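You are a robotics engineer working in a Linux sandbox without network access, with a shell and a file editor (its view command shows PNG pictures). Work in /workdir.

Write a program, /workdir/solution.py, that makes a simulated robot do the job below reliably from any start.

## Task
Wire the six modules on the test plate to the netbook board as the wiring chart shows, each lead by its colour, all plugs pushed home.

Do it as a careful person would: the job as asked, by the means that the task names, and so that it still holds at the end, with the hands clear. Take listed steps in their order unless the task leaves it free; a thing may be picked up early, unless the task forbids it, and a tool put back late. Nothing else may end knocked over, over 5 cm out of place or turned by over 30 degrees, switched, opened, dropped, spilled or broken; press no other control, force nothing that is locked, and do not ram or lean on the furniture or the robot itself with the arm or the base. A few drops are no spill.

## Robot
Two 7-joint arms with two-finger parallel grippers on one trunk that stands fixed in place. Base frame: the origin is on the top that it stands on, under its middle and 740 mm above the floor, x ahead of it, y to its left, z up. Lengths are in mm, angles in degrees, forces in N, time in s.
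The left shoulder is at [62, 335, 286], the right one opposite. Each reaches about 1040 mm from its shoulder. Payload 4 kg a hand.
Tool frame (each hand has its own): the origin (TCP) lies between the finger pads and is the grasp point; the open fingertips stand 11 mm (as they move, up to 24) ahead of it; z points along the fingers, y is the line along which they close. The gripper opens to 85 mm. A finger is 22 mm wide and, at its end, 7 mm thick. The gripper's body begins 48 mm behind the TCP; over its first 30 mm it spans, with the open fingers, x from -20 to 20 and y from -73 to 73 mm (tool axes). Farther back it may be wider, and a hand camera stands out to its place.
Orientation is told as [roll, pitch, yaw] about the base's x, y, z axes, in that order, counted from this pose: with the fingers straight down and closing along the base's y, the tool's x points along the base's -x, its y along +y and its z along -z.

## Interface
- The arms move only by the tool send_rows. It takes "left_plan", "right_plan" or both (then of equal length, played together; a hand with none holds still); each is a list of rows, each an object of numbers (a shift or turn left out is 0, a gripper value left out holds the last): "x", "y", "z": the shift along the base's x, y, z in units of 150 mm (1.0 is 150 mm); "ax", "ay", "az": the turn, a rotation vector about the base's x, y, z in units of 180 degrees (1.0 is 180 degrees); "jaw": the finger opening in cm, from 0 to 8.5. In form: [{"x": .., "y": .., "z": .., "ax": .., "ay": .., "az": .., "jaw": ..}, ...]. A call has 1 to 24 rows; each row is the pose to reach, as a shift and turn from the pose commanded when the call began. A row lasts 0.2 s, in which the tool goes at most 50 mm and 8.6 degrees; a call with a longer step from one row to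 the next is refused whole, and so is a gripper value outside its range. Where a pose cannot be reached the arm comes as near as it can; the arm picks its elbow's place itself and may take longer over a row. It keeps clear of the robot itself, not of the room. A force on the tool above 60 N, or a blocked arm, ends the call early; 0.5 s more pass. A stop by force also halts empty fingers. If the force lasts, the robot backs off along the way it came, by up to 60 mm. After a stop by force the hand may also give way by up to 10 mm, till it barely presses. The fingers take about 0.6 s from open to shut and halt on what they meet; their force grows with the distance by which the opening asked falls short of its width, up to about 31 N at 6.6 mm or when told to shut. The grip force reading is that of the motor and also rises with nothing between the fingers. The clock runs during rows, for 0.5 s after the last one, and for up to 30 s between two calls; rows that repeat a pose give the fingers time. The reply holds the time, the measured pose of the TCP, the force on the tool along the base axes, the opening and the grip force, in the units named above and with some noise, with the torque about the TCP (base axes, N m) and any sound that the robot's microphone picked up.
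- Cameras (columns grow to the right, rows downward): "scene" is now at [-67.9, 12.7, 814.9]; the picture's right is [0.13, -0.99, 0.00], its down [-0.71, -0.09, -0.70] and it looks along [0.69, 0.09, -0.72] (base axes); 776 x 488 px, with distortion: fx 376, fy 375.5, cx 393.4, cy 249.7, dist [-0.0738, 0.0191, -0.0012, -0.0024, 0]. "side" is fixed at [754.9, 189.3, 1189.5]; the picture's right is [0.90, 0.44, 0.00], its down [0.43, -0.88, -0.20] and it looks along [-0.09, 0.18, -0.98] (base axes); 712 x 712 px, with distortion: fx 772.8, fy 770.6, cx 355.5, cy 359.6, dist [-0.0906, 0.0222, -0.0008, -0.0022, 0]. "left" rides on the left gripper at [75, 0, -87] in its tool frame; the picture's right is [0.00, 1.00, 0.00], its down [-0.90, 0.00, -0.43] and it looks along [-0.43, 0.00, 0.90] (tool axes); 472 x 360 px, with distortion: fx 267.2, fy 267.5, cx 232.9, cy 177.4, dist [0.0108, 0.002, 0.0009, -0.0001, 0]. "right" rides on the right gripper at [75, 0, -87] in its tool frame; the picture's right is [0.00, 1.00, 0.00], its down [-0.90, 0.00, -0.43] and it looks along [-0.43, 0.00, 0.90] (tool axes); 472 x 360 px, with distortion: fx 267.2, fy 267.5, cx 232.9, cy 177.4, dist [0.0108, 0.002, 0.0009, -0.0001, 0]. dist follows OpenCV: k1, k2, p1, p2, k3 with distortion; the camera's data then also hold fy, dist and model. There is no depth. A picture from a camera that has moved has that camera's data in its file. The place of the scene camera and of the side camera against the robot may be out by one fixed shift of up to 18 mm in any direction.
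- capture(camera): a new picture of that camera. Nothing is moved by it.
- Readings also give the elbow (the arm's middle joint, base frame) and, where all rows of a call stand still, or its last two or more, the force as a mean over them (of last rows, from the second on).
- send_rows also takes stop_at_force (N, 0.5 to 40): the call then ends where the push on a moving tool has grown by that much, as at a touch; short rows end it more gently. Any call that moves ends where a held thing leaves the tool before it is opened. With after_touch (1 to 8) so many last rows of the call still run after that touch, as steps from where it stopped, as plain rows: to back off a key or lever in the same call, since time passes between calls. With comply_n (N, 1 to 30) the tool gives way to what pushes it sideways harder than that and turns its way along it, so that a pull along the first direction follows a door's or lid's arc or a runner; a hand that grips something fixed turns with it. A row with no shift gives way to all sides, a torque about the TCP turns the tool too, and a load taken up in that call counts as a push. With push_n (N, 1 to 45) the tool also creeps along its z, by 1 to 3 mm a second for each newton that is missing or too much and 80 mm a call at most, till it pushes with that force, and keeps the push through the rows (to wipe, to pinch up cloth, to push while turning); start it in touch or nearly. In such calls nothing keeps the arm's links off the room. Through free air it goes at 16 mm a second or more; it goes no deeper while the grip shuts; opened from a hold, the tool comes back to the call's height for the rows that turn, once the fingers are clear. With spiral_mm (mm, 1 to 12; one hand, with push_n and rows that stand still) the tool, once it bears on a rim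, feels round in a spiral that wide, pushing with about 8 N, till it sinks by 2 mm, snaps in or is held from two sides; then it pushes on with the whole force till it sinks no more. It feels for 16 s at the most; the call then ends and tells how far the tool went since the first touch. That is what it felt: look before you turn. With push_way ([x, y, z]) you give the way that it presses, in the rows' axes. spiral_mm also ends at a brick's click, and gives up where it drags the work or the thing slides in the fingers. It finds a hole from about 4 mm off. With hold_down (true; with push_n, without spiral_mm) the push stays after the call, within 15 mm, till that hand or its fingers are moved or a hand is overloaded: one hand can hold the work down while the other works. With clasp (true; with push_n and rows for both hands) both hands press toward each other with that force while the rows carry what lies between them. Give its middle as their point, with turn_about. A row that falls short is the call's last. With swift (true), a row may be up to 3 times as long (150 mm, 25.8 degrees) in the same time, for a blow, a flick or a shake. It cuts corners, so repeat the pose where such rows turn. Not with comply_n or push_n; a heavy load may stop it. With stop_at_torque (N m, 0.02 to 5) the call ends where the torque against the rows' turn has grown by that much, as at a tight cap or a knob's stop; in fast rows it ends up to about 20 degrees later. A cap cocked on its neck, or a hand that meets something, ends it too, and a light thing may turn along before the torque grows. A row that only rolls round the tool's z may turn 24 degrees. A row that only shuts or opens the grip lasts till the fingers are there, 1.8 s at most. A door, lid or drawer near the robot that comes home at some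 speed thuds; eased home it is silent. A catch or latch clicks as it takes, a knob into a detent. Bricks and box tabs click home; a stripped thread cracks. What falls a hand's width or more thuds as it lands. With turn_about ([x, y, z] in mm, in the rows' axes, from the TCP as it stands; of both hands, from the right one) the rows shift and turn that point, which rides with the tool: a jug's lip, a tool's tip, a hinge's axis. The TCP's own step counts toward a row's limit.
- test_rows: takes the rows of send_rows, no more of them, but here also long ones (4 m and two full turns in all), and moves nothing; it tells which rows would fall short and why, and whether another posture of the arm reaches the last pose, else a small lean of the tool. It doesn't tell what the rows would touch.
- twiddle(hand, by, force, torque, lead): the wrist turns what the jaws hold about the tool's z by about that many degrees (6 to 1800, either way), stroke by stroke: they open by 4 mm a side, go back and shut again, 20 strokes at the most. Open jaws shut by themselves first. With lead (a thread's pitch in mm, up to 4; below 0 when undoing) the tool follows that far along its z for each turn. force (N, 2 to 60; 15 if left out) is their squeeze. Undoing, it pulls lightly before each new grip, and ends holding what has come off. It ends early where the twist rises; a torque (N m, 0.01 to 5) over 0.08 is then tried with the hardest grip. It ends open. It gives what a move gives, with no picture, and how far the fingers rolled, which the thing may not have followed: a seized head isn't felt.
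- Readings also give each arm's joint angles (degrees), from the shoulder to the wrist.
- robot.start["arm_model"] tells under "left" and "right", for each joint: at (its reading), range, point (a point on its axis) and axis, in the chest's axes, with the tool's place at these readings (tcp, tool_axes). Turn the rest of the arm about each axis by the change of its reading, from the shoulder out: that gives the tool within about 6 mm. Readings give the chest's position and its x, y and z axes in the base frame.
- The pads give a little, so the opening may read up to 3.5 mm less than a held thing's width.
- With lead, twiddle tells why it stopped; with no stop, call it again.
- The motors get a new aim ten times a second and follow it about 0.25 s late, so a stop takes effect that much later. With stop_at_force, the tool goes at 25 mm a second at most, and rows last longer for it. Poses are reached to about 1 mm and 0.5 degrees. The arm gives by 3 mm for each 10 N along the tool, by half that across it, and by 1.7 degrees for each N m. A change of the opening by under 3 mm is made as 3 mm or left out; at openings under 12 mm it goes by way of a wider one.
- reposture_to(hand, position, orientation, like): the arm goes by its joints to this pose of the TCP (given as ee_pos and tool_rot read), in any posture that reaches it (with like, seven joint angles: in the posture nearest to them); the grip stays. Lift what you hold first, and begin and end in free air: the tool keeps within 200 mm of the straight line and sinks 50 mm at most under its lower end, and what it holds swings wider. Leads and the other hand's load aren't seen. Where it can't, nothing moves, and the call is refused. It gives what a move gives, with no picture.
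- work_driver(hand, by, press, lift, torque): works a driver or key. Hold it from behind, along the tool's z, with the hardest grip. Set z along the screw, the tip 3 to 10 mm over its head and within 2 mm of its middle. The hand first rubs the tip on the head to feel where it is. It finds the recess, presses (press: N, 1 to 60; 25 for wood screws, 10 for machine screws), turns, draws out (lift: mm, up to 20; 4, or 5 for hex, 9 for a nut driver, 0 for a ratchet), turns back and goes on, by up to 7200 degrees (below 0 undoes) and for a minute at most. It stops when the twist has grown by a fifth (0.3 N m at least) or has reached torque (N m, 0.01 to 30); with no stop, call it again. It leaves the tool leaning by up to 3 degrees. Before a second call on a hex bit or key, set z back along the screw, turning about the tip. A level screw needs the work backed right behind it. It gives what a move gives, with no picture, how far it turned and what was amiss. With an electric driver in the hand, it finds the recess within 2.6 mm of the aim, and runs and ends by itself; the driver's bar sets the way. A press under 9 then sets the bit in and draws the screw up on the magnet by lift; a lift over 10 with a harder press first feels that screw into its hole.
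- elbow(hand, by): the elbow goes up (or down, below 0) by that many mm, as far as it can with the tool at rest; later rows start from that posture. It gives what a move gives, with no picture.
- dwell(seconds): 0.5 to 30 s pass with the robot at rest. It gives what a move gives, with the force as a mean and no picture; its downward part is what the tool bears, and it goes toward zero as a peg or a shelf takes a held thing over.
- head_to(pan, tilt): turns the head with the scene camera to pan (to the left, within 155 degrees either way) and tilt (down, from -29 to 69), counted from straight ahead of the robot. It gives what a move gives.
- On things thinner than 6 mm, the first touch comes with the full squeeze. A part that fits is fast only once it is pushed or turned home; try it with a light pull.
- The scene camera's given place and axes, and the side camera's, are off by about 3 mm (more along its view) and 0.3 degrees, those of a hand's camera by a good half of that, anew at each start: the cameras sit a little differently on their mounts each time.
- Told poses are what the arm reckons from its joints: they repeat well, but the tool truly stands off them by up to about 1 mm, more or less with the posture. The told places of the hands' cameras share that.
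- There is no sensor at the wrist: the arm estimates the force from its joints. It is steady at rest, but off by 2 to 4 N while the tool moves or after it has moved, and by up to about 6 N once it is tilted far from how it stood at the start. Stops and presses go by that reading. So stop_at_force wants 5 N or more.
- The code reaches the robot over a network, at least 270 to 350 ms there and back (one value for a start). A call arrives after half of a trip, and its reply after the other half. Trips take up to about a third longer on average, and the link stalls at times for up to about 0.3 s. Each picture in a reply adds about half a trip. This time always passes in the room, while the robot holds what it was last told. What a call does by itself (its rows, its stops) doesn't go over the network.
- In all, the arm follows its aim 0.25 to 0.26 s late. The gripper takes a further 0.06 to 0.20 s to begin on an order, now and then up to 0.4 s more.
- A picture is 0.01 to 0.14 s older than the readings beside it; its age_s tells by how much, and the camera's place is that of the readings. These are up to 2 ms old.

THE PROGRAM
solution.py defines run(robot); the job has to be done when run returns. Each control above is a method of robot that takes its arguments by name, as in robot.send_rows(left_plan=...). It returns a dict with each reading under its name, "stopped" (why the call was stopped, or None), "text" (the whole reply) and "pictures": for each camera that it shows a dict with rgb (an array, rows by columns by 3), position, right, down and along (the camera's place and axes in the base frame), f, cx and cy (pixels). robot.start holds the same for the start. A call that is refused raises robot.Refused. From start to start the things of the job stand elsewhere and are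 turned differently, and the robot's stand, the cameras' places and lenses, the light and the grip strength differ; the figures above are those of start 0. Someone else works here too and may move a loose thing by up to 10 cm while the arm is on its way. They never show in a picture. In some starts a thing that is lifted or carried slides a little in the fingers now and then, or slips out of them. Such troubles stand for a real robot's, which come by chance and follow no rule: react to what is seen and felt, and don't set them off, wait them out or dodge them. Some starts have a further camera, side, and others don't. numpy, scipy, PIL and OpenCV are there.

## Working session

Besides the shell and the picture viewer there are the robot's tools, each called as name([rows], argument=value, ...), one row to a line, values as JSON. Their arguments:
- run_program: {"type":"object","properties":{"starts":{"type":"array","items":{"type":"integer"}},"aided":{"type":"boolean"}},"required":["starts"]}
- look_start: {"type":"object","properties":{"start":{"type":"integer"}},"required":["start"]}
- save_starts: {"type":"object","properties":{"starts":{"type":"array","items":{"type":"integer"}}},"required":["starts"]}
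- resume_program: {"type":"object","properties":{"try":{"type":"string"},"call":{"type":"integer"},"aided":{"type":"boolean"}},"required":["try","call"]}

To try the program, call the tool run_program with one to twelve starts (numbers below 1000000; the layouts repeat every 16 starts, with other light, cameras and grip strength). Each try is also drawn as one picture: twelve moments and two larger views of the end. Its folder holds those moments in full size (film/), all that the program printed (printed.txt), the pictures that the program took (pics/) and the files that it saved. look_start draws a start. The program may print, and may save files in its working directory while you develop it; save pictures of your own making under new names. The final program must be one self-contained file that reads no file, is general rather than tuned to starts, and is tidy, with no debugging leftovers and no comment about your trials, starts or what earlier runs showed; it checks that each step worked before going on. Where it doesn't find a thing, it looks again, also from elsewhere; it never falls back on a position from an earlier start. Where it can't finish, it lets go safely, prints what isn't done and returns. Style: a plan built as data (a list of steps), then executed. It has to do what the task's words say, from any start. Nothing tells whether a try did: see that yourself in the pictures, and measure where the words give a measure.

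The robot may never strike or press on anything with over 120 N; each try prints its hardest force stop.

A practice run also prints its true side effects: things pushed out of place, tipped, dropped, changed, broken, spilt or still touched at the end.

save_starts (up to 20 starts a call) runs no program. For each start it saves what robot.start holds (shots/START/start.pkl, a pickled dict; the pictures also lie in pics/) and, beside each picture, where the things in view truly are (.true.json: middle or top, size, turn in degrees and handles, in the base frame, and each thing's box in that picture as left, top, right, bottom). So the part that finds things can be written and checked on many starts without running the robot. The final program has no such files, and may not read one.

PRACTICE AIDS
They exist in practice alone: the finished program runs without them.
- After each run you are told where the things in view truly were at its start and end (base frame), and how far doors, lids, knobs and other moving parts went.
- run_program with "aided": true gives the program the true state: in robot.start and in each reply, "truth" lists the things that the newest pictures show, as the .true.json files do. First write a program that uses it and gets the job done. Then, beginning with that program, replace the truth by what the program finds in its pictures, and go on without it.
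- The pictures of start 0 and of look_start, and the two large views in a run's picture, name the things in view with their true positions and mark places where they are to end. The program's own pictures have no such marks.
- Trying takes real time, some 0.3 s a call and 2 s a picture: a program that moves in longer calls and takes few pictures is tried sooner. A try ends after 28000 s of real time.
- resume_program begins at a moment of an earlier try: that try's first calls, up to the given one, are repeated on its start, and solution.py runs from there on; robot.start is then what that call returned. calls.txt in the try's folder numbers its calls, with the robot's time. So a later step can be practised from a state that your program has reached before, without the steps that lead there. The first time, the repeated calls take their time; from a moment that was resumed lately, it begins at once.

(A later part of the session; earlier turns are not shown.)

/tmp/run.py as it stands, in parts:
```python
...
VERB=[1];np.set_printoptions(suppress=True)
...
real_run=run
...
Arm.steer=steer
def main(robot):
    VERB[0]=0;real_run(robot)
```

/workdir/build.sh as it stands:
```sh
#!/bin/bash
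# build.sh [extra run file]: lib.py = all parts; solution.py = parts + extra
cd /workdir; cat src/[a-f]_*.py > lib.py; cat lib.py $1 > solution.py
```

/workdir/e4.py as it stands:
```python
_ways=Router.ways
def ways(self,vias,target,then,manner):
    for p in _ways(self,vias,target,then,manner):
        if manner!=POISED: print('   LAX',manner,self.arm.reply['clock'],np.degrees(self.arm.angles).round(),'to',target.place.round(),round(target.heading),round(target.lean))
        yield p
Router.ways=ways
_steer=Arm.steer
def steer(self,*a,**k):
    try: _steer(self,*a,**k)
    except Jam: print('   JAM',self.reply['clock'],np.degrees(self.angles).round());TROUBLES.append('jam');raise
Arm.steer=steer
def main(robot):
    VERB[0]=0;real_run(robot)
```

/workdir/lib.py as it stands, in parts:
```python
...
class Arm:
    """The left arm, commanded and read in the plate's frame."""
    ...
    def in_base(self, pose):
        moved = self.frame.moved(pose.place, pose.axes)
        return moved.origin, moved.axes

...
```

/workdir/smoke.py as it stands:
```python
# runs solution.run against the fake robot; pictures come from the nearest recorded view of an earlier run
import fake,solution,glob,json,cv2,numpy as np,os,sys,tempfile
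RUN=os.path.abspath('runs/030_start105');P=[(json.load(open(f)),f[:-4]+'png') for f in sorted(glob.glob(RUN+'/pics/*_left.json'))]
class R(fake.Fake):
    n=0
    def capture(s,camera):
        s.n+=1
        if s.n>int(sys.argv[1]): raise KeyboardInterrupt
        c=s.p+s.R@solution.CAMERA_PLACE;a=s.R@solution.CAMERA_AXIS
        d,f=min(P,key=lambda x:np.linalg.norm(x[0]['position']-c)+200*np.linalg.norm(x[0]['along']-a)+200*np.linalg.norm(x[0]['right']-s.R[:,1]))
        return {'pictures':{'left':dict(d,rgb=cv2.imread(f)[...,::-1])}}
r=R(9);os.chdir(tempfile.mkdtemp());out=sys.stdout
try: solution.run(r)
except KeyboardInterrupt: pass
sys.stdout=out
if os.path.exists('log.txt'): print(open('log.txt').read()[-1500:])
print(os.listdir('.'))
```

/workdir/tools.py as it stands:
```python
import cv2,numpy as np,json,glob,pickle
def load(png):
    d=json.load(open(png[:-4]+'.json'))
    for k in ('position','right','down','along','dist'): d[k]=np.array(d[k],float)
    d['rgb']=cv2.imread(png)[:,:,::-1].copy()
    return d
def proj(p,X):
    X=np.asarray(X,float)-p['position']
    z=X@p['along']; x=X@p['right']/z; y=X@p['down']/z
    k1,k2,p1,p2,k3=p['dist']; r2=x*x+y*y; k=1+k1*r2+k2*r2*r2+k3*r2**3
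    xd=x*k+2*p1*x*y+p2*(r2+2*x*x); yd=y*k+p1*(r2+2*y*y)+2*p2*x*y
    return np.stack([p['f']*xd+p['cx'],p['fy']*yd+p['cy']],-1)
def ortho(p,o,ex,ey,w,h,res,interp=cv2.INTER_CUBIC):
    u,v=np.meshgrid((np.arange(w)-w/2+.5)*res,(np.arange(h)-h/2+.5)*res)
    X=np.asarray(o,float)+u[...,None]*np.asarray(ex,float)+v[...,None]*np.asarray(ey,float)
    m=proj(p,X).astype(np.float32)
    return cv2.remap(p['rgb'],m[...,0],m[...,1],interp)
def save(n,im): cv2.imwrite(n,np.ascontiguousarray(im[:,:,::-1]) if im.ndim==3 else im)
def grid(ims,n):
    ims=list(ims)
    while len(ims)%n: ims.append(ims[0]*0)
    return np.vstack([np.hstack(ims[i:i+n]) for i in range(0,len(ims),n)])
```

View /workdir/runs/041_start535/film.png

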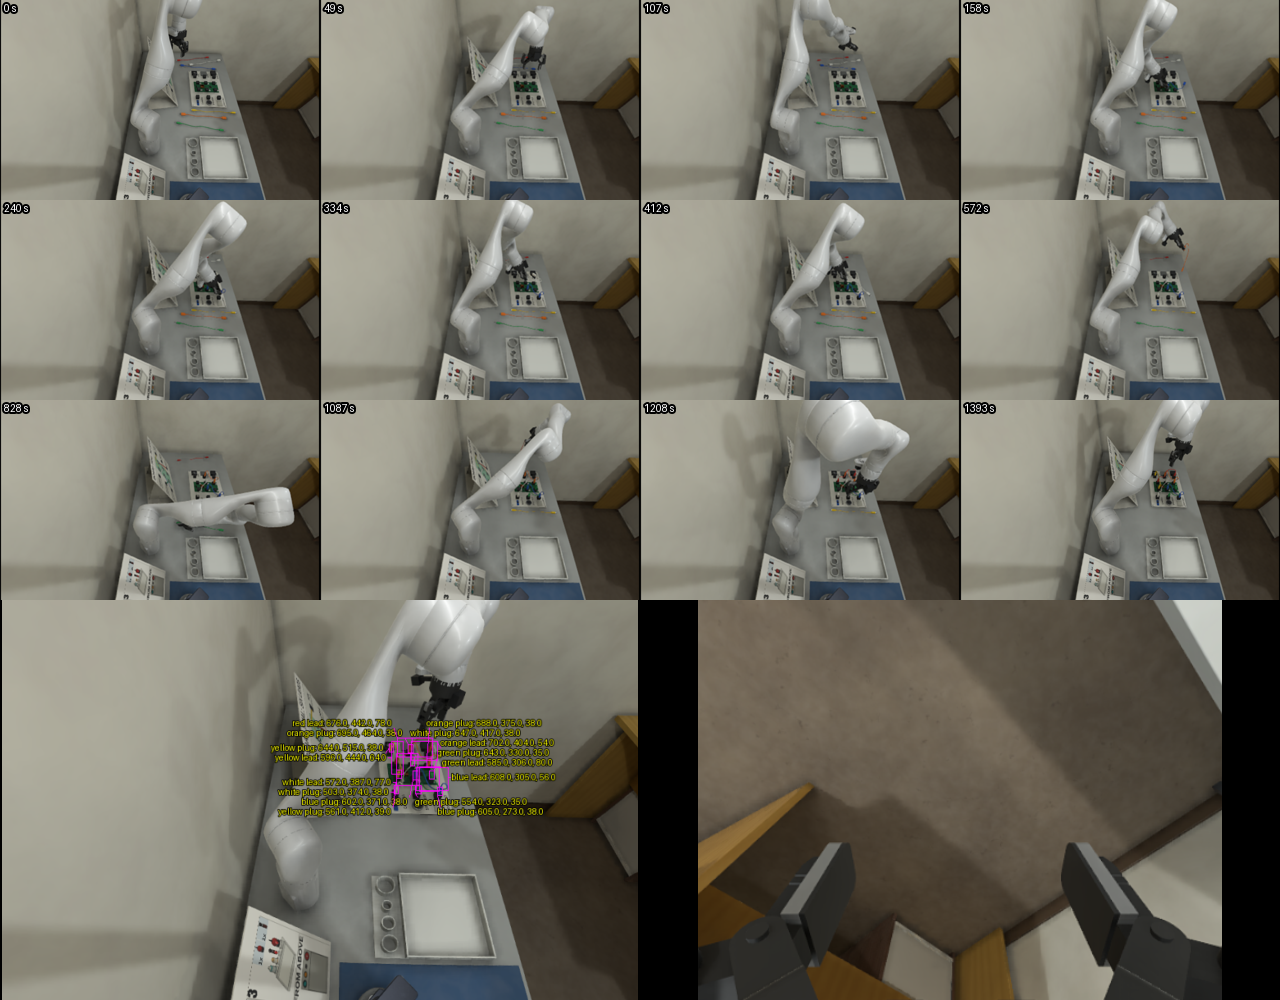

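```bash
cd /workdir && cat tr.py | head -30; grep -n -A6 -B3 "JAM" runs/041_start527/log.txt runs/041_start535/log.txt runs/041_start528/log.txt -h | cut -c1-200; awk '{print}' runs/041_start527/calls.txt | awk -F'[ ]+' 'NR<3'; grep -n -E "\b(20[5-9]|21[0-9]|22[0-9]|23[0-9]|24[0-5])\.[0-9]+ ?s" runs/041_start527/calls.txt | cut -c1-200 | head -40
```

```text
import sys,pickle,glob,numpy as np
from lib import *
np.set_printoptions(suppress=True)
for a in sys.argv[1:]:
    r,t=a.split(':');d=pickle.load(open(glob.glob(f'runs/{r}*/trouble_{t}.pkl')[0],'rb'));rp=d['reply'];fr=Frame(*d['frame'])
    print(a,np.round(d['pose'][0]),np.round(d['pose'][1:]),'f',(np.array(rp['left_wrist_force'])@fr.axes).round(),'m',rp['left_moment'],'q',np.round(rp['left_joint angles']),'elbow',fr.inside(rp['left_elbow'],np.eye(3))[0].round(),'chart',d['room']['chart'].round(),'seated',d['room']['seated'])
    print('    ',[l[:150] for l in rp['text'].split('\n') if not l.startswith(('left_','right_','clock','chest','head ','left joints','right joints'))])
14-   fit 2 blue [  83.1 -160.8    6. ] [-41.1   3.1   2.6] 0.045
15-   fit 2 blue [  82.4 -160.3    7. ] [-41.6  -0.   90.9] 0.374
16-   grip at [  83. -161.    4.] h 139 slant 38 jaw 31 t 193.3
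17:   JAM 224.4 [  29.   59.   45.  107. -149.   36.  121.]
18-   LAX 1 224.4 [  29.   59.   45.  107. -149.   36.  121.] to [-100.  -52.  126.] 270 38
19:   JAM 231.8 [  28.   58.   43.  106. -150.   35.  123.]
20-   LAX 1 231.8 [  28.   58.   43.  106. -150.   35.  123.] to [-100.  -52.  126.] 270 38
21-   insert Entry(socket='TOUCHPAD', heading=270) t 251.4 gap 17.0
22-   push 7.2 [ 0.  1. 15.] [-100.5  -72.6] True True
23-== wire the white lead 278.0
24-   fit 2 white [ 246.2 -116.6    6.1] [-98.2  -5.7  -3.1] 0.053
25-   fit 2 white [ 246.2 -116.5    6.6] [-98.1  -6.5  41.9] 0.063
--
51-   fit 2 orange [ 185.7 -162.5    7. ] [-33.1  -0.4  87.6] 0.379
52-   grip at [ 187. -163.    4.] h 147 slant 38 jaw 31 t 630.6
53-   LAX 1 654.7 [-33.  73. -57.  86. -48. -45.  84.] to [ 32. -38. 138.] 270 38
54:   JAM 690.8 [-32.  72. -56.  86. -48. -45.  82.]
55-   LAX 1 690.8 [-32.  72. -56.  86. -48. -45.  82.] to [ 32. -38. 138.] 270 38
56-   insert Entry(socket='F', heading=270) t 710.6 gap 17.3
57-   push 9.7 [-1.  2. 15.] [ 32.1 -58.5] True True
58-== wire the green lead 737.7
59-   fit 2 green [-294.8  201.2    6.2] [80.9 -2.2 -3.1] 0.099
60-   grip at [-295.  201.    6.] h 261 slant 32 jaw 25 t 797.9
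--
69-   fit 2 yellow [-212.3  -87.5    7.2] [-99.9   2.4  -0.3] 0.042
70-   grip at [-212.  -87.    6.] h 80 slant 50 jaw 25 t 1081.3
71-   carry to [234. 100. 219.] 315
72:   JAM 1125.2 [ 50.  14.  72. 109. -40.  65.  92.]
73-   insert Entry(socket='FAN', heading=315) t 1153.1 gap 11.2
74-   push 8.7 [ 1. -1. 14.] [100.1  71.9] True True
75-   fit 2 yellow [257.5  40.    6.9] [35.9 -2.2  1.5] 0.048
76-   grip at [258.  40.   6.] h 216 slant 44 jaw 25 t 1191.6
77-   insert Entry(socket='A', heading=240) t 1215.0 gap 10.8
78-   push 8.8 [-0. -2. 10.] [-32.1  57.5] True True
1 1.4 s send_rows
2 6.6 s send_rows
83:83 206.3 s send_rows
84:84 207.8 s send_rows
85:85 209.3 s send_rows
86:86 210.8 s send_rows
87:87 212.2 s send_rows
88:88 213.7 s send_rows
89:89 215.8 s send_rows
90:90 217.7 s send_rows
91:91 221.2 s send_rows
92:92 224.4 s send_rows
93:93 228.5 s send_rows
94:94 231.8 s send_rows
95:95 236.8 s send_rows
96:96 238.9 s reposture_to
97:97 240.9 s reposture_to
```

```bash
cd /workdir && sed -n 20,42p runs/041_start535/log.txt | cut -c1-160; echo; sed -n 8,40p runs/041_start531/log.txt | cut -c1-160; cat at.py; python3 at.py 4 0.7 041_start535:370:432
```

```text
== wire the white lead 269.0
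   fit 2 white [ 323.4 -155.4    6.4] [-73.2   3.3   0.9] 0.123
   fit 2 white [ 323.2 -155.9    6.7] [-69.3  22.8  90.9] 0.563
   grip at [ 323. -155.    4.] h 117 slant 32 jaw 35 t 293.6
   carry to [ 118. -104.  221.] 270
   insert Entry(socket='D', heading=270) t 331.2 gap 16.7
   push 7.7 [-0.  1. 10.] [32.1 -0.9] True True
   fit 1 white [134.8 -85.7  14.1] [34.7  2.5 86.7] 0.259
   fit 1 white [151.4  37.1  14. ] [ 2.7 -2.6  3.1] 0.34
   fit 1 white [  16.4 -103.7   14.1] [-3.1 -2.4 90.3] 0.751
   fit 1 white [152.8 -35.3  14. ] [-9.8  0.7 -1.6] 0.472
   lay anew
t=391.1 [ 32.   18.3 104.5] h270 l32 e[-0.  -0.5  0.8] f[-1.  1. -0.] g17.3 q567[-70  60 -61] sw24  heard: pop
   carry to [ -54. -104.  221.] 270
   insert Entry(socket='D', heading=270) t 404.9 gap 17.3
   push 10.6 [ 3. -0. 12.] [32.4  0.5] True True
Trying to wire the white lead: the free end had to be laid out anew
TROUBLE 431.7 second_end < wire < carry_out [ 32.  57. 117.] 270 33 gap 26.8
   fit 2 white [ -54.1 -159.8    6.6] [-150.     0.1    0.2] 0.076
   fit 2 white [ -55.3 -160.7    6.7] [-148.7    2.1   93.1] 0.464
   grip at [ -54. -160.    4.] h 40 slant 38 jaw 35 t 455.3
   insert Entry(socket='CAMERA', heading=270) t 499.7 gap 17.3
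   push 8.0 [-0. -1. 11.] [-99.8  71.4] True True

   fit 2 orange [-257.2  113.3    5.7] [102.5  -0.5  -1.3] 0.041
   fit 2 orange [-257.1  112.7    5.9] [102.7  -0.9  94.2] 0.404
   grip at [-257.  113.    4.] h 283 slant 44 jaw 31 t 115.5
   carry to [196. -94. 219.] 270
   insert Entry(socket='DRIVE', heading=270) t 144.6 gap 16.8
   push 0.5 [-2.  1. 17.] [100.2  -0.5] False False
   push 0.5 [-1.  1. 15.] [100.   -0.5] False False
   push 0.6 [-2.  2. 17.] [101.7  -2.2] False False
   push 1.0 [-2.  1. 17.] [99.7 -0.2] False False
   push 1.0 [-0.  0. 16.] [101.6  -4.1] False False
   push 2.7 [-0. -0. 15.] [99.7  2.3] False False
   push 1.7 [-1.  1. 16.] [103.8  -5.2] False False
   push 13.5 [-1. -0. 39.] [100.7   4.1] True False
   caught? False
   aside Pose(place=array([-340.        ,  244.59460272,   27.78453869]), heading=270, lean=-46)
   carry to [-340.   -5.  303.] 270
Trying to wire the orange lead: the plug does not go home
TROUBLE 280.0 insert < h < seat_first < first_end < wire < carry_out [-340.  245.   78.] 270 -46 gap 26.8
   fit 2 orange [-343.4  253.8    6.4] [93.2  5.5 -1.2] 0.027
   fit 2 orange [-343.4  253.1    6.4] [ 94.3 -12.9  91.3] 0.403
   grip at [-343.  254.    4.] h 273 slant 44 jaw 31 t 299.1
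   carry to [196. -94. 219.] 270
   insert Entry(socket='DRIVE', heading=270) t 332.3 gap 16.8
   push 9.1 [ 1. -1. 26.] [100.6  -0.8] True True
   fit 2 orange [ 156.3 -144.1   11. ] [-13.  -10.3  38. ] 0.172
   fit 2 orange [ 155.4 -146.5   10. ] [-19.1  -0.4  90.4] 0.048
   grip at [ 155. -147.    8.] h 161 slant 50 jaw 23 t 376.6
   insert Entry(socket='F', heading=0) t 405.5 gap 9.2
   push -0.2 [-1.  1. 14.] [ 32.1 -58.6] False False
   push -0.5 [-1.  0. 17.] [ 32.1 -59.6] False False
   push 8.4 [-1.  1. 19.] [ 34.  -58.3] True True
== wire the blue lead 444.5
   fit 2 blue [217.3 213.9   4.4] [84.9  3.2 -3.6] 0.042
import sys
from tools import *
# at.py cols scale RUN:t0:t1 ... -> v/a.png (pictures taken between robot times)
def pics(run,t0,t1):
    d=glob.glob(f'runs/{run}*')[0];ts=[float(l.split()[1]) for l in open(d+'/calls.txt') if 'capture' in l]
    fs=sorted(glob.glob(d+'/pics/*.png'),key=lambda f:int(f.split('/')[-1].split('_')[0]));fs=[f for f in fs if '/000_' not in f]
    return [(t,f) for t,f in zip(ts,fs) if t0<=t<=t1]
if __name__=='__main__':
    n,sc=int(sys.argv[1]),float(sys.argv[2]);ims=[]
    for a in sys.argv[3:]:
        run,t0,t1=a.split(':')
        for t,f in pics(run,float(t0),float(t1)):
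            im=cv2.resize(cv2.imread(f),(int(472*sc),int(360*sc)),interpolation=cv2.INTER_AREA if sc<1 else cv2.INTER_CUBIC)
            cv2.putText(im,f"{run.split('start')[-1]} t{t:.0f} #{f.split('/')[-1][:-9]}",(4,14),0,.5,(255,0,255),2);ims.append(im)
    cv2.imwrite('v/a.png',grid(ims,n));print(len(ims))
1
```

```bash
cd /workdir && python3 at.py 3 1.0 041_start535:340:445
```

```text
3
```

View /workdir/v/a.png

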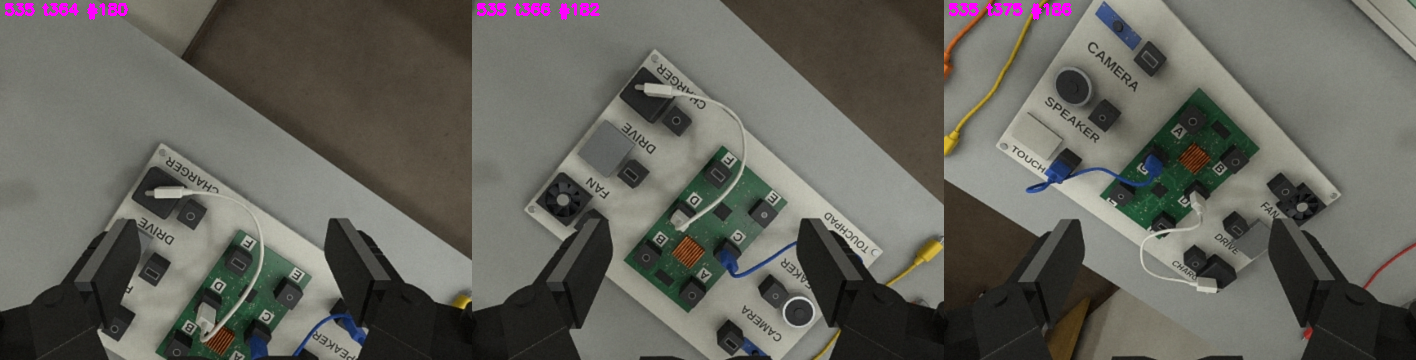

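```bash
cd /workdir && python3 - <<'E'
s=open('e4.py').read()
s=s.replace("""def main(robot):
    VERB[0]=0;real_run(robot)""","""REC=[];_rows=Arm.rows
def rows(self,poses):
    REC.append(dict(t=self.reply['clock'],q0=self.angles,poses=[self.in_base(p) for p in poses],aim=self.aim));return _rows(self,poses)
Arm.rows=rows
_go2=Arm.go
def go(self,*a,**k):
    try: _go2(self,*a,**k)
    finally:
        if REC and 'q1' not in REC[-1]: REC[-1].update(q1=self.angles,t1=self.reply['clock'])
Arm.go=go
def main(robot):
    VERB[0]=0
    try: real_run(robot)
    finally: pickle.dump((robot.start['arm_model'],robot.start['chest position'],REC),open('rec.pkl','wb'))""")
open('e4.py','w').write(s)
E
cat dev.py e4.py > /tmp/run.py; ./build.sh /tmp/run.py; OMP_NUM_THREADS=1 python3 smoke.py 17 | tail -3;  cat /tmp/sa.txt /tmp/sb.txt | cut -c1-200 | grep -v "'bwogry'\] q6min.*lax \[\]"
```

```text
   fit 1 blue [-87.8 -69.8  14. ] [-177.8    2.5   91.5] 0.452

['log.txt', 'trouble_52.pkl', 'rec.pkl']
2 ok 466s cpu 232 ['obwgry'] q6min 16 q5max 151 sw -11..63 lax [] 
3 ok 480s cpu 701 ['obwgry'] q6min -3 q5max 128 sw -4..49 lax [] 
7 ok 509s cpu 1062 ['bwogry'] q6min 10 q5max 152 sw -5..49 lax ['bring_over', 'bring_over!', 'bring_over'] 
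10 ok 565s cpu 950 ['bwogry', 'green:the hand has'] q6min -34 q5max 155 sw -7..50 lax ['grasp', 'bring_over'] 
12 ok 490s cpu 290 ['bwogry'] q6min 13 q5max 149 sw -5..50 lax ['bring_over'] 
5 ok 496s cpu 240 ['bwogry'] q6min -32 q5max 152 sw -5..60 lax ['grasp'] 
6 ok 476s cpu 242 ['bwogry'] q6min 10 q5max 153 sw -5..50 lax ['bring_over'] 
4 ok 473s cpu 834 ['obwgry'] q6min 3 q5max 143 sw -5..61 lax [] 
11 ok 490s cpu 1360 ['bwogry'] q6min -26 q5max 147 sw -5..51 lax ['grasp', 'grasp', 'bring_over'] 
15 ok 508s cpu 282 ['bwogry'] q6min -61 q5max 161 sw -5..53 lax ['bring_over'] 
```

run_program(starts=[536,537,538,539,540,541,542,543,544,545,546,547])

```text
start 536: the program ran to its end; ended at 1287 s after 537 calls; force stops 0; side effects: none; picture: runs/042_start536/film.png
truly, at the start (base frame, mm): white lead middle [741.0, 607.0, 2.0]; white plug middle [853.0, 537.0, 5.0], turned 63.0 degrees; white plug middle [639.0, 689.0, 5.0], turned 50.0 degrees; green lead middle [393.0, 158.0, 2.0]; green plug middle [464.0, 44.0, 6.0], turned 32.0 degrees; green plug middle [321.0, 271.0, 6.0], turned 32.0 degrees; blue lead middle [773.0, 559.0, 3.0]; blue plug middle [882.0, 485.0, 5.0], turned 61.0 degrees; blue plug middle [674.0, 645.0, 6.0], turned 45.0 degrees; yellow lead middle [483.0, 254.0, 2.0]; yellow plug middle [569.0, 155.0, 6.0], turned 41.0 degrees; yellow plug middle [395.0, 353.0, 6.0], turned 41.0 degrees; orange lead middle [433.0, 186.0, 2.0]; orange plug middle [504.0, 76.0, 5.0], turned 33.0 degrees; orange plug middle [360.0, 296.0, 5.0], turned 33.0 degrees; red lead middle [765.0, 663.0, 2.0]
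truly, at the end (base frame, mm): white lead middle [558.0, 382.0, 60.0]; white plug middle [646.0, 416.0, 38.0], turned -135.0 degrees; white plug middle [503.0, 374.0, 38.0], turned -135.0 degrees; green lead middle [585.0, 306.0, 81.0]; green plug middle [643.0, 330.0, 35.0], turned 15.0 degrees; green plug middle [554.0, 323.0, 35.0], turned -30.0 degrees; blue lead middle [594.0, 307.0, 64.0]; blue plug middle [602.0, 371.0, 38.0], turned 45.0 degrees; blue plug middle [605.0, 272.0, 38.0], turned 45.0 degrees; yellow lead middle [607.0, 445.0, 77.0]; yellow plug middle [644.0, 515.0, 38.0], turned -90.0 degrees; yellow plug middle [561.0, 412.0, 38.0], turned -74.0 degrees; orange lead middle [711.0, 408.0, 58.0]; orange plug middle [688.0, 376.0, 38.0], turned -135.0 degrees; orange plug middle [695.0, 464.0, 38.0], turned 45.0 degrees; red lead middle [676.0, 443.0, 76.0]
END 12

start 537: the program ran to its end; ended at 1228 s after 545 calls; force stops 0; side effects: none; picture: runs/042_start537/film.png
truly, at the start (base frame, mm): white lead middle [817.0, 570.0, 2.0]; white plug middle [907.0, 475.0, 5.0], turned 44.0 degrees; white plug middle [719.0, 659.0, 5.0], turned 50.0 degrees; green lead middle [393.0, 270.0, 2.0]; green plug middle [500.0, 190.0, 6.0], turned 52.0 degrees; green plug middle [289.0, 354.0, 6.0], turned 47.0 degrees; blue lead middle [749.0, 596.0, 2.0]; blue plug middle [848.0, 511.0, 5.0], turned 54.0 degrees; blue plug middle [678.0, 703.0, 5.0], turned 20.0 degrees; yellow lead middle [499.0, 224.0, 2.0]; yellow plug middle [588.0, 127.0, 6.0], turned 42.0 degrees; yellow plug middle [410.0, 321.0, 6.0], turned 42.0 degrees; orange lead middle [445.0, 193.0, 3.0]; orange plug middle [522.0, 87.0, 5.0], turned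 36.0 degrees; orange plug middle [372.0, 303.0, 5.0], turned 31.0 degrees; red lead middle [866.0, 622.0, 2.0]
truly, at the end (base frame, mm): white lead middle [578.0, 404.0, 74.0]; white plug middle [647.0, 416.0, 39.0], turned -135.0 degrees; white plug middle [503.0, 374.0, 38.0], turned 45.0 degrees; green lead middle [587.0, 305.0, 77.0]; green plug middle [643.0, 330.0, 35.0], turned 15.0 degrees; green plug middle [554.0, 323.0, 36.0], turned -30.0 degrees; blue lead middle [606.0, 306.0, 59.0]; blue plug middle [604.0, 272.0, 38.0], turned -135.0 degrees; blue plug middle [602.0, 371.0, 38.0], turned -134.0 degrees; yellow lead middle [605.0, 446.0, 80.0]; yellow plug middle [644.0, 516.0, 38.0], turned -106.0 degrees; yellow plug middle [561.0, 412.0, 38.0], turned -75.0 degrees; orange lead middle [701.0, 407.0, 53.0]; orange plug middle [695.0, 465.0, 38.0], turned -136.0 degrees; orange plug middle [688.0, 376.0, 38.0], turned 45.0 degrees; red lead middle [678.0, 443.0, 77.0]
END 12 jam

start 538: the program ran to its end; ended at 1414 s after 633 calls; force stops 0; side effects: none; picture: runs/042_start538/film.png
truly, at the start (base frame, mm): white lead middle [827.0, 568.0, 2.0]; white plug middle [918.0, 473.0, 5.0], turned 44.0 degrees; white plug middle [735.0, 662.0, 5.0], turned 44.0 degrees; green lead middle [333.0, 262.0, 2.0]; green plug middle [429.0, 168.0, 6.0], turned 46.0 degrees; green plug middle [237.0, 355.0, 6.0], turned 46.0 degrees; blue lead middle [772.0, 565.0, 2.0]; blue plug middle [865.0, 472.0, 5.0], turned 45.0 degrees; blue plug middle [679.0, 657.0, 5.0], turned 45.0 degrees; yellow lead middle [467.0, 261.0, 2.0]; yellow plug middle [569.0, 177.0, 6.0], turned 51.0 degrees; yellow plug middle [365.0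, 345.0, 6.0], turned 51.0 degrees; orange lead middle [443.0, 232.0, 2.0]; orange plug middle [540.0, 144.0, 5.0], turned 48.0 degrees; orange plug middle [345.0, 319.0, 5.0], turned 48.0 degrees; red lead middle [753.0, 674.0, 2.0]
truly, at the end (base frame, mm): white lead middle [580.0, 374.0, 78.0]; white plug middle [647.0, 417.0, 38.0], turned -136.0 degrees; white plug middle [503.0, 374.0, 38.0], turned 46.0 degrees; green lead middle [601.0, 312.0, 61.0]; green plug middle [554.0, 323.0, 35.0], turned -180.0 degrees; green plug middle [643.0, 330.0, 35.0], turned -165.0 degrees; blue lead middle [609.0, 305.0, 57.0]; blue plug middle [602.0, 371.0, 38.0], turned -136.0 degrees; blue plug middle [605.0, 272.0, 38.0], turned 45.0 degrees; yellow lead middle [601.0, 449.0, 79.0]; yellow plug middle [561.0, 413.0, 39.0], turned 106.0 degrees; yellow plug middle [644.0, 516.0, 37.0], turned 75.0 degrees; orange lead middle [698.0, 402.0, 55.0]; orange plug middle [688.0, 376.0, 38.0], turned -135.0 degrees; orange plug middle [695.0, 465.0, 38.0], turned 44.0 degrees; red lead middle [677.0, 442.0, 77.0]
END 12 731:the hand has no room

start 539: the program ran to its end; ended at 3868 s after 1718 calls; force stops 0; side effects: none; picture: runs/042_start539/film.png
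truly, at the start (base frame, mm): white lead middle [821.0, 557.0, 2.0]; white plug middle [913.0, 463.0, 5.0], turned 45.0 degrees; white plug middle [729.0, 651.0, 5.0], turned 45.0 degrees; green lead middle [388.0, 273.0, 2.0]; green plug middle [463.0, 162.0, 6.0], turned 34.0 degrees; green plug middle [312.0, 384.0, 6.0], turned 34.0 degrees; blue lead middle [766.0, 550.0, 2.0]; blue plug middle [859.0, 457.0, 5.0], turned 45.0 degrees; blue plug middle [673.0, 642.0, 5.0], turned 45.0 degrees; yellow lead middle [454.0, 289.0, 2.0]; yellow plug middle [546.0, 195.0, 6.0], turned 45.0 degrees; yellow plug middle [361.0, 382.0, 6.0], turned 44.0 degrees; orange lead middle [460.0, 209.0, 2.0]; orange plug middle [543.0, 106.0, 5.0], turned 39.0 degrees; orange plug middle [377.0, 310.0, 5.0], turned 39.0 degrees; red lead middle [827.0, 600.0, 2.0]
truly, at the end (base frame, mm): white lead middle [582.0, 375.0, 77.0]; white plug middle [647.0, 417.0, 38.0], turned -136.0 degrees; white plug middle [503.0, 374.0, 38.0], turned 45.0 degrees; green lead middle [607.0, 268.0, 50.0]; green plug middle [681.0, 200.0, 9.0], turned 154.0 degrees; green plug middle [555.0, 323.0, 43.0], turned -27.0 degrees; blue lead middle [597.0, 305.0, 57.0]; blue plug middle [602.0, 371.0, 38.0], turned 46.0 degrees; blue plug middle [605.0, 272.0, 38.0], turned 44.0 degrees; yellow lead middle [607.0, 446.0, 81.0]; yellow plug middle [561.0, 412.0, 38.0], turned 105.0 degrees; yellow plug middle [645.0, 515.0, 39.0], turned 75.0 degrees; orange lead middle [702.0, 406.0, 53.0]; orange plug middle [695.0, 464.0, 38.0], turned -136.0 degrees; orange plug middle [688.0, 376.0, 38.0], turned 45.0 degrees; red lead middle [683.0, 446.0, 81.0]
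END 10 jam | 927:the plug does not go home | 977:the plug is not in the fingers | 1029:the plug is not in the fingers | 1092:the plug is not in the fingers | 1183:stopped in row 10 (left hand): the held  | 1294:the plug is not in the fingers | 1398:the plug is not in the fingers | 1480:no plug of th

start 540: the program ran to its end; ended at 1208 s after 529 calls; force stops 0; side effects: none; picture: runs/042_start540/film.png
truly, at the start (base frame, mm): white lead middle [815.0, 584.0, 2.0]; white plug middle [915.0, 497.0, 5.0], turned 49.0 degrees; white plug middle [716.0, 670.0, 5.0], turned 49.0 degrees; green lead middle [382.0, 192.0, 2.0]; green plug middle [489.0, 111.0, 6.0], turned 53.0 degrees; green plug middle [275.0, 272.0, 6.0], turned 53.0 degrees; blue lead middle [770.0, 552.0, 2.0]; blue plug middle [856.0, 453.0, 5.0], turned 41.0 degrees; blue plug middle [684.0, 652.0, 5.0], turned 41.0 degrees; yellow lead middle [390.0, 312.0, 2.0]; yellow plug middle [499.0, 237.0, 6.0], turned 55.0 degrees; yellow plug middle [282.0, 387.0, 6.0], turned 55.0 degrees; orange lead middle [492.0, 218.0, 2.0]; orange plug middle [609.0, 158.0, 5.0], turned 63.0 degrees; orange plug middle [375.0, 277.0, 5.0], turned 63.0 degrees; red lead middle [863.0, 627.0, 2.0]
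truly, at the end (base frame, mm): white lead middle [559.0, 382.0, 59.0]; white plug middle [647.0, 416.0, 38.0], turned -135.0 degrees; white plug middle [503.0, 374.0, 38.0], turned -135.0 degrees; green lead middle [608.0, 337.0, 61.0]; green plug middle [643.0, 330.0, 35.0], turned 15.0 degrees; green plug middle [554.0, 323.0, 36.0], turned 0.0 degrees; blue lead middle [594.0, 303.0, 60.0]; blue plug middle [602.0, 371.0, 39.0], turned 45.0 degrees; blue plug middle [604.0, 272.0, 38.0], turned 45.0 degrees; yellow lead middle [601.0, 449.0, 79.0]; yellow plug middle [561.0, 413.0, 38.0], turned 105.0 degrees; yellow plug middle [644.0, 516.0, 37.0], turned 75.0 degrees; orange lead middle [708.0, 413.0, 56.0]; orange plug middle [695.0, 464.0, 38.0], turned -135.0 degrees; orange plug middle [688.0, 376.0, 38.0], turned 45.0 degrees; red lead middle [678.0, 443.0, 77.0]
END 12

start 541: the program ran to its end; ended at 1209 s after 558 calls; force stops 0; side effects: none; picture: runs/042_start541/film.png
truly, at the start (base frame, mm): white lead middle [797.0, 620.0, 2.0]; white plug middle [872.0, 511.0, 5.0], turned 35.0 degrees; white plug middle [723.0, 728.0, 5.0], turned 35.0 degrees; green lead middle [337.0, 238.0, 2.0]; green plug middle [436.0, 148.0, 6.0], turned 48.0 degrees; green plug middle [238.0, 328.0, 6.0], turned 48.0 degrees; blue lead middle [708.0, 638.0, 2.0]; blue plug middle [779.0, 527.0, 5.0], turned 33.0 degrees; blue plug middle [636.0, 748.0, 5.0], turned 33.0 degrees; yellow lead middle [399.0, 270.0, 2.0]; yellow plug middle [513.0, 203.0, 6.0], turned 60.0 degrees; yellow plug middle [285.0, 337.0, 6.0], turned 60.0 degrees; orange lead middle [419.0, 208.0, 2.0]; orange plug middle [528.0, 134.0, 5.0], turned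 56.0 degrees; orange plug middle [310.0, 282.0, 5.0], turned 56.0 degrees; red lead middle [766.0, 691.0, 2.0]
truly, at the end (base frame, mm): white lead middle [558.0, 382.0, 60.0]; white plug middle [646.0, 416.0, 38.0], turned -135.0 degrees; white plug middle [503.0, 374.0, 39.0], turned -135.0 degrees; green lead middle [609.0, 334.0, 60.0]; green plug middle [643.0, 330.0, 36.0], turned 15.0 degrees; green plug middle [554.0, 323.0, 35.0], turned 1.0 degrees; blue lead middle [597.0, 304.0, 61.0]; blue plug middle [605.0, 272.0, 38.0], turned -136.0 degrees; blue plug middle [602.0, 371.0, 39.0], turned -134.0 degrees; yellow lead middle [603.0, 447.0, 79.0]; yellow plug middle [561.0, 413.0, 38.0], turned 105.0 degrees; yellow plug middle [644.0, 515.0, 39.0], turned 75.0 degrees; orange lead middle [697.0, 399.0, 59.0]; orange plug middle [695.0, 464.0, 38.0], turned -135.0 degrees; orange plug middle [688.0, 376.0, 38.0], turned 45.0 degrees; red lead middle [676.0, 442.0, 77.0]
END 12

start 542: the program ran to its end; ended at 1304 s after 609 calls; force stops 0; side effects: none; picture: runs/042_start542/film.png
truly, at the start (base frame, mm): white lead middle [812.0, 572.0, 2.0]; white plug middle [908.0, 482.0, 5.0], turned 47.0 degrees; white plug middle [715.0, 662.0, 5.0], turned 47.0 degrees; green lead middle [405.0, 165.0, 2.0]; green plug middle [508.0, 79.0, 6.0], turned 50.0 degrees; green plug middle [302.0, 251.0, 6.0], turned 50.0 degrees; blue lead middle [690.0, 640.0, 2.0]; blue plug middle [795.0, 560.0, 5.0], turned 53.0 degrees; blue plug middle [585.0, 720.0, 5.0], turned 53.0 degrees; yellow lead middle [471.0, 253.0, 2.0]; yellow plug middle [569.0, 166.0, 6.0], turned 49.0 degrees; yellow plug middle [372.0, 340.0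, 6.0], turned 48.0 degrees; orange lead middle [454.0, 196.0, 2.0]; orange plug middle [539.0, 96.0, 5.0], turned 41.0 degrees; orange plug middle [368.0, 296.0, 5.0], turned 41.0 degrees; red lead middle [797.0, 663.0, 2.0]
truly, at the end (base frame, mm): white lead middle [571.0, 387.0, 75.0]; white plug middle [647.0, 417.0, 38.0], turned -135.0 degrees; white plug middle [503.0, 374.0, 38.0], turned 44.0 degrees; green lead middle [595.0, 307.0, 82.0]; green plug middle [643.0, 330.0, 35.0], turned 15.0 degrees; green plug middle [554.0, 323.0, 35.0], turned -14.0 degrees; blue lead middle [582.0, 320.0, 68.0]; blue plug middle [602.0, 372.0, 38.0], turned -136.0 degrees; blue plug middle [605.0, 272.0, 38.0], turned -135.0 degrees; yellow lead middle [595.0, 447.0, 64.0]; yellow plug middle [561.0, 412.0, 37.0], turned 105.0 degrees; yellow plug middle [644.0, 515.0, 37.0], turned 75.0 degrees; orange lead middle [698.0, 400.0, 57.0]; orange plug middle [688.0, 376.0, 38.0], turned -135.0 degrees; orange plug middle [695.0, 464.0, 38.0], turned 44.0 degrees; red lead middle [677.0, 441.0, 77.0]
END 12 367:what was seen is not shaped like a plug | 389:what was seen is not shaped like a plug | 459:the free end had to be laid out anew

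start 543: the program ran to its end; ended at 1287 s after 575 calls; force stops 0; side effects: none; picture: runs/042_start543/film.png
truly, at the start (base frame, mm): white lead middle [800.0, 583.0, 2.0]; white plug middle [884.0, 482.0, 5.0], turned 37.0 degrees; white plug middle [721.0, 687.0, 5.0], turned 32.0 degrees; green lead middle [387.0, 228.0, 2.0]; green plug middle [482.0, 134.0, 6.0], turned 42.0 degrees; green plug middle [289.0, 319.0, 6.0], turned 44.0 degrees; blue lead middle [737.0, 544.0, 2.0]; blue plug middle [840.0, 462.0, 5.0], turned 52.0 degrees; blue plug middle [633.0, 625.0, 5.0], turned 52.0 degrees; yellow lead middle [447.0, 280.0, 2.0]; yellow plug middle [527.0, 176.0, 6.0], turned 38.0 degrees; yellow plug middle [366.0, 383.0, 6.0], turned 38.0 degrees; orange lead middle [429.0, 182.0, 4.0]; orange plug middle [509.0, 78.0, 5.0], turned 39.0 degrees; orange plug middle [350.0, 287.0, 5.0], turned 37.0 degrees; red lead middle [801.0, 636.0, 3.0]
truly, at the end (base frame, mm): white lead middle [579.0, 392.0, 89.0]; white plug middle [647.0, 417.0, 38.0], turned -135.0 degrees; white plug middle [503.0, 374.0, 38.0], turned 46.0 degrees; green lead middle [594.0, 305.0, 74.0]; green plug middle [643.0, 330.0, 36.0], turned 15.0 degrees; green plug middle [554.0, 323.0, 35.0], turned 0.0 degrees; blue lead middle [601.0, 315.0, 73.0]; blue plug middle [605.0, 272.0, 38.0], turned -135.0 degrees; blue plug middle [602.0, 371.0, 38.0], turned 43.0 degrees; yellow lead middle [600.0, 449.0, 78.0]; yellow plug middle [561.0, 412.0, 37.0], turned 105.0 degrees; yellow plug middle [644.0, 516.0, 37.0], turned 75.0 degrees; orange lead middle [712.0, 409.0, 58.0]; orange plug middle [695.0, 464.0, 39.0], turned -135.0 degrees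; orange plug middle [688.0, 376.0, 38.0], turned 45.0 degrees; red lead middle [677.0, 444.0, 77.0]
END 12 jam | jam

start 544: the program ran to its end; ended at 1419 s after 650 calls; force stops 0; side effects: none; picture: runs/042_start544/film.png
truly, at the start (base frame, mm): white lead middle [824.0, 570.0, 2.0]; white plug middle [904.0, 465.0, 5.0], turned 37.0 degrees; white plug middle [744.0, 674.0, 5.0], turned 37.0 degrees; green lead middle [368.0, 275.0, 2.0]; green plug middle [442.0, 163.0, 6.0], turned 33.0 degrees; green plug middle [295.0, 387.0, 6.0], turned 32.0 degrees; blue lead middle [754.0, 578.0, 2.0]; blue plug middle [854.0, 494.0, 5.0], turned 50.0 degrees; blue plug middle [653.0, 662.0, 5.0], turned 50.0 degrees; yellow lead middle [464.0, 286.0, 2.0]; yellow plug middle [539.0, 178.0, 6.0], turned 35.0 degrees; yellow plug middle [389.0, 394.0, 6.0], turned 35.0 degrees; orange lead middle [423.0, 181.0, 3.0]; orange plug middle [480.0, 63.0, 5.0], turned 28.0 degrees; orange plug middle [380.0, 305.0, 5.0], turned 14.0 degrees; red lead middle [790.0, 663.0, 2.0]
truly, at the end (base frame, mm): white lead middle [580.0, 393.0, 70.0]; white plug middle [503.0, 374.0, 38.0], turned 45.0 degrees; white plug middle [647.0, 417.0, 38.0], turned 45.0 degrees; green lead middle [601.0, 321.0, 51.0]; green plug middle [554.0, 323.0, 35.0], turned -45.0 degrees; green plug middle [643.0, 330.0, 35.0], turned -15.0 degrees; blue lead middle [587.0, 308.0, 63.0]; blue plug middle [602.0, 371.0, 38.0], turned 45.0 degrees; blue plug middle [605.0, 272.0, 38.0], turned 45.0 degrees; yellow lead middle [596.0, 450.0, 69.0]; yellow plug middle [644.0, 516.0, 37.0], turned -91.0 degrees; yellow plug middle [561.0, 412.0, 37.0], turned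 -75.0 degrees; orange lead middle [698.0, 404.0, 55.0]; orange plug middle [688.0, 376.0, 38.0], turned -135.0 degrees; orange plug middle [695.0, 465.0, 38.0], turned 45.0 degrees; red lead middle [678.0, 442.0, 78.0]
END 12 627:the plug does not go home | jam

start 545: the program ran to its end; ended at 1303 s after 580 calls; force stops 0; side effects: none; picture: runs/042_start545/film.png
truly, at the start (base frame, mm): white lead middle [830.0, 602.0, 2.0]; white plug middle [899.0, 490.0, 5.0], turned 32.0 degrees; white plug middle [760.0, 714.0, 5.0], turned 32.0 degrees; green lead middle [368.0, 246.0, 2.0]; green plug middle [470.0, 159.0, 6.0], turned 50.0 degrees; green plug middle [265.0, 332.0, 6.0], turned 50.0 degrees; blue lead middle [774.0, 559.0, 2.0]; blue plug middle [868.0, 467.0, 5.0], turned 46.0 degrees; blue plug middle [680.0, 650.0, 5.0], turned 46.0 degrees; yellow lead middle [489.0, 249.0, 2.0]; yellow plug middle [578.0, 152.0, 6.0], turned 43.0 degrees; yellow plug middle [399.0, 346.0, 6.0], turned 43.0 degrees; orange lead middle [406.0, 256.0, 2.0]; orange plug middle [505.0, 169.0, 5.0], turned 49.0 degrees; orange plug middle [306.0, 342.0, 5.0], turned 49.0 degrees; red lead middle [730.0, 660.0, 2.0]
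truly, at the end (base frame, mm): white lead middle [582.0, 373.0, 75.0]; white plug middle [647.0, 416.0, 38.0], turned -135.0 degrees; white plug middle [503.0, 374.0, 38.0], turned 46.0 degrees; green lead middle [617.0, 326.0, 58.0]; green plug middle [643.0, 330.0, 37.0], turned 15.0 degrees; green plug middle [554.0, 323.0, 35.0], turned 1.0 degrees; blue lead middle [608.0, 306.0, 55.0]; blue plug middle [601.0, 371.0, 38.0], turned -136.0 degrees; blue plug middle [605.0, 272.0, 38.0], turned 45.0 degrees; yellow lead middle [598.0, 450.0, 79.0]; yellow plug middle [644.0, 515.0, 38.0], turned -90.0 degrees; yellow plug middle [561.0, 412.0, 37.0], turned -75.0 degrees; orange lead middle [702.0, 405.0, 54.0]; orange plug middle [688.0, 376.0, 38.0], turned -135.0 degrees; orange plug middle [695.0, 465.0, 38.0], turned 44.0 degrees; red lead middle [676.0, 441.0, 77.0]
END 12 jam | jam

start 546: the program ran to its end; ended at 1824 s after 860 calls; force stops 1, the hardest at 60 N; side effects: none; picture: runs/042_start546/film.png
truly, at the start (base frame, mm): white lead middle [817.0, 571.0, 2.0]; white plug middle [917.0, 486.0, 5.0], turned 50.0 degrees; white plug middle [716.0, 656.0, 5.0], turned 50.0 degrees; green lead middle [330.0, 245.0, 2.0]; green plug middle [423.0, 148.0, 6.0], turned 44.0 degrees; green plug middle [237.0, 341.0, 6.0], turned 43.0 degrees; blue lead middle [732.0, 568.0, 2.0]; blue plug middle [843.0, 497.0, 5.0], turned 58.0 degrees; blue plug middle [621.0, 638.0, 5.0], turned 58.0 degrees; yellow lead middle [395.0, 295.0, 2.0]; yellow plug middle [505.0, 222.0, 6.0], turned 57.0 degrees; yellow plug middle [284.0, 367.0, 6.0], turned 57.0 degrees; orange lead middle [406.0, 225.0, 2.0]; orange plug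 middle [514.0, 151.0, 5.0], turned 57.0 degrees; orange plug middle [303.0, 307.0, 5.0], turned 48.0 degrees; red lead middle [840.0, 633.0, 2.0]
truly, at the end (base frame, mm): white lead middle [583.0, 394.0, 73.0]; white plug middle [503.0, 374.0, 38.0], turned 45.0 degrees; white plug middle [647.0, 417.0, 38.0], turned 45.0 degrees; green lead middle [617.0, 326.0, 59.0]; green plug middle [643.0, 330.0, 37.0], turned 15.0 degrees; green plug middle [554.0, 323.0, 35.0], turned 1.0 degrees; blue lead middle [609.0, 314.0, 57.0]; blue plug middle [602.0, 371.0, 38.0], turned 46.0 degrees; blue plug middle [605.0, 272.0, 38.0], turned -135.0 degrees; yellow lead middle [595.0, 446.0, 64.0]; yellow plug middle [561.0, 412.0, 37.0], turned 105.0 degrees; yellow plug middle [644.0, 515.0, 38.0], turned 74.0 degrees; orange lead middle [710.0, 410.0, 56.0]; orange plug middle [688.0, 376.0, 38.0], turned -135.0 degrees; orange plug middle [695.0, 465.0, 38.0], turned 44.0 degrees; red lead middle [678.0, 443.0, 78.0]
END 12 397:the arm fell short | 520:the plug does not go home | 772:the plug does not go home | 814:the plug is not in the fingers | 861:the plug is not in the fingers | 948:the free end had to be laid out anew

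start 547: the program ran to its end; ended at 1188 s after 523 calls; force stops 0; side effects: none; picture: runs/042_start547/film.png
truly, at the start (base frame, mm): white lead middle [801.0, 580.0, 2.0]; white plug middle [895.0, 488.0, 5.0], turned 46.0 degrees; white plug middle [707.0, 672.0, 5.0], turned 46.0 degrees; green lead middle [383.0, 184.0, 2.0]; green plug middle [474.0, 86.0, 6.0], turned 43.0 degrees; green plug middle [292.0, 282.0, 6.0], turned 43.0 degrees; blue lead middle [710.0, 602.0, 2.0]; blue plug middle [796.0, 502.0, 5.0], turned 41.0 degrees; blue plug middle [624.0, 701.0, 5.0], turned 41.0 degrees; yellow lead middle [433.0, 273.0, 3.0]; yellow plug middle [527.0, 180.0, 6.0], turned 45.0 degrees; yellow plug middle [339.0, 365.0, 6.0], turned 45.0 degrees; orange lead middle [470.0, 225.0, 2.0]; orange plug middle [581.0, 154.0, 5.0], turned 58.0 degrees; orange plug middle [359.0, 295.0, 5.0], turned 58.0 degrees; red lead middle [849.0, 651.0, 2.0]
truly, at the end (base frame, mm): white lead middle [574.0, 386.0, 79.0]; white plug middle [647.0, 416.0, 38.0], turned -135.0 degrees; white plug middle [503.0, 374.0, 38.0], turned 45.0 degrees; green lead middle [617.0, 326.0, 58.0]; green plug middle [643.0, 331.0, 36.0], turned 15.0 degrees; green plug middle [554.0, 323.0, 35.0], turned 16.0 degrees; blue lead middle [594.0, 304.0, 60.0]; blue plug middle [605.0, 272.0, 38.0], turned -135.0 degrees; blue plug middle [601.0, 370.0, 39.0], turned -135.0 degrees; yellow lead middle [600.0, 449.0, 78.0]; yellow plug middle [561.0, 412.0, 37.0], turned 105.0 degrees; yellow plug middle [644.0, 515.0, 38.0], turned 75.0 degrees; orange lead middle [693.0, 406.0, 54.0]; orange plug middle [688.0, 376.0, 38.0], turned -135.0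 degrees; orange plug middle [695.0, 464.0, 38.0], turned 45.0 degrees; red lead middle [678.0, 443.0, 78.0]
END 12
```

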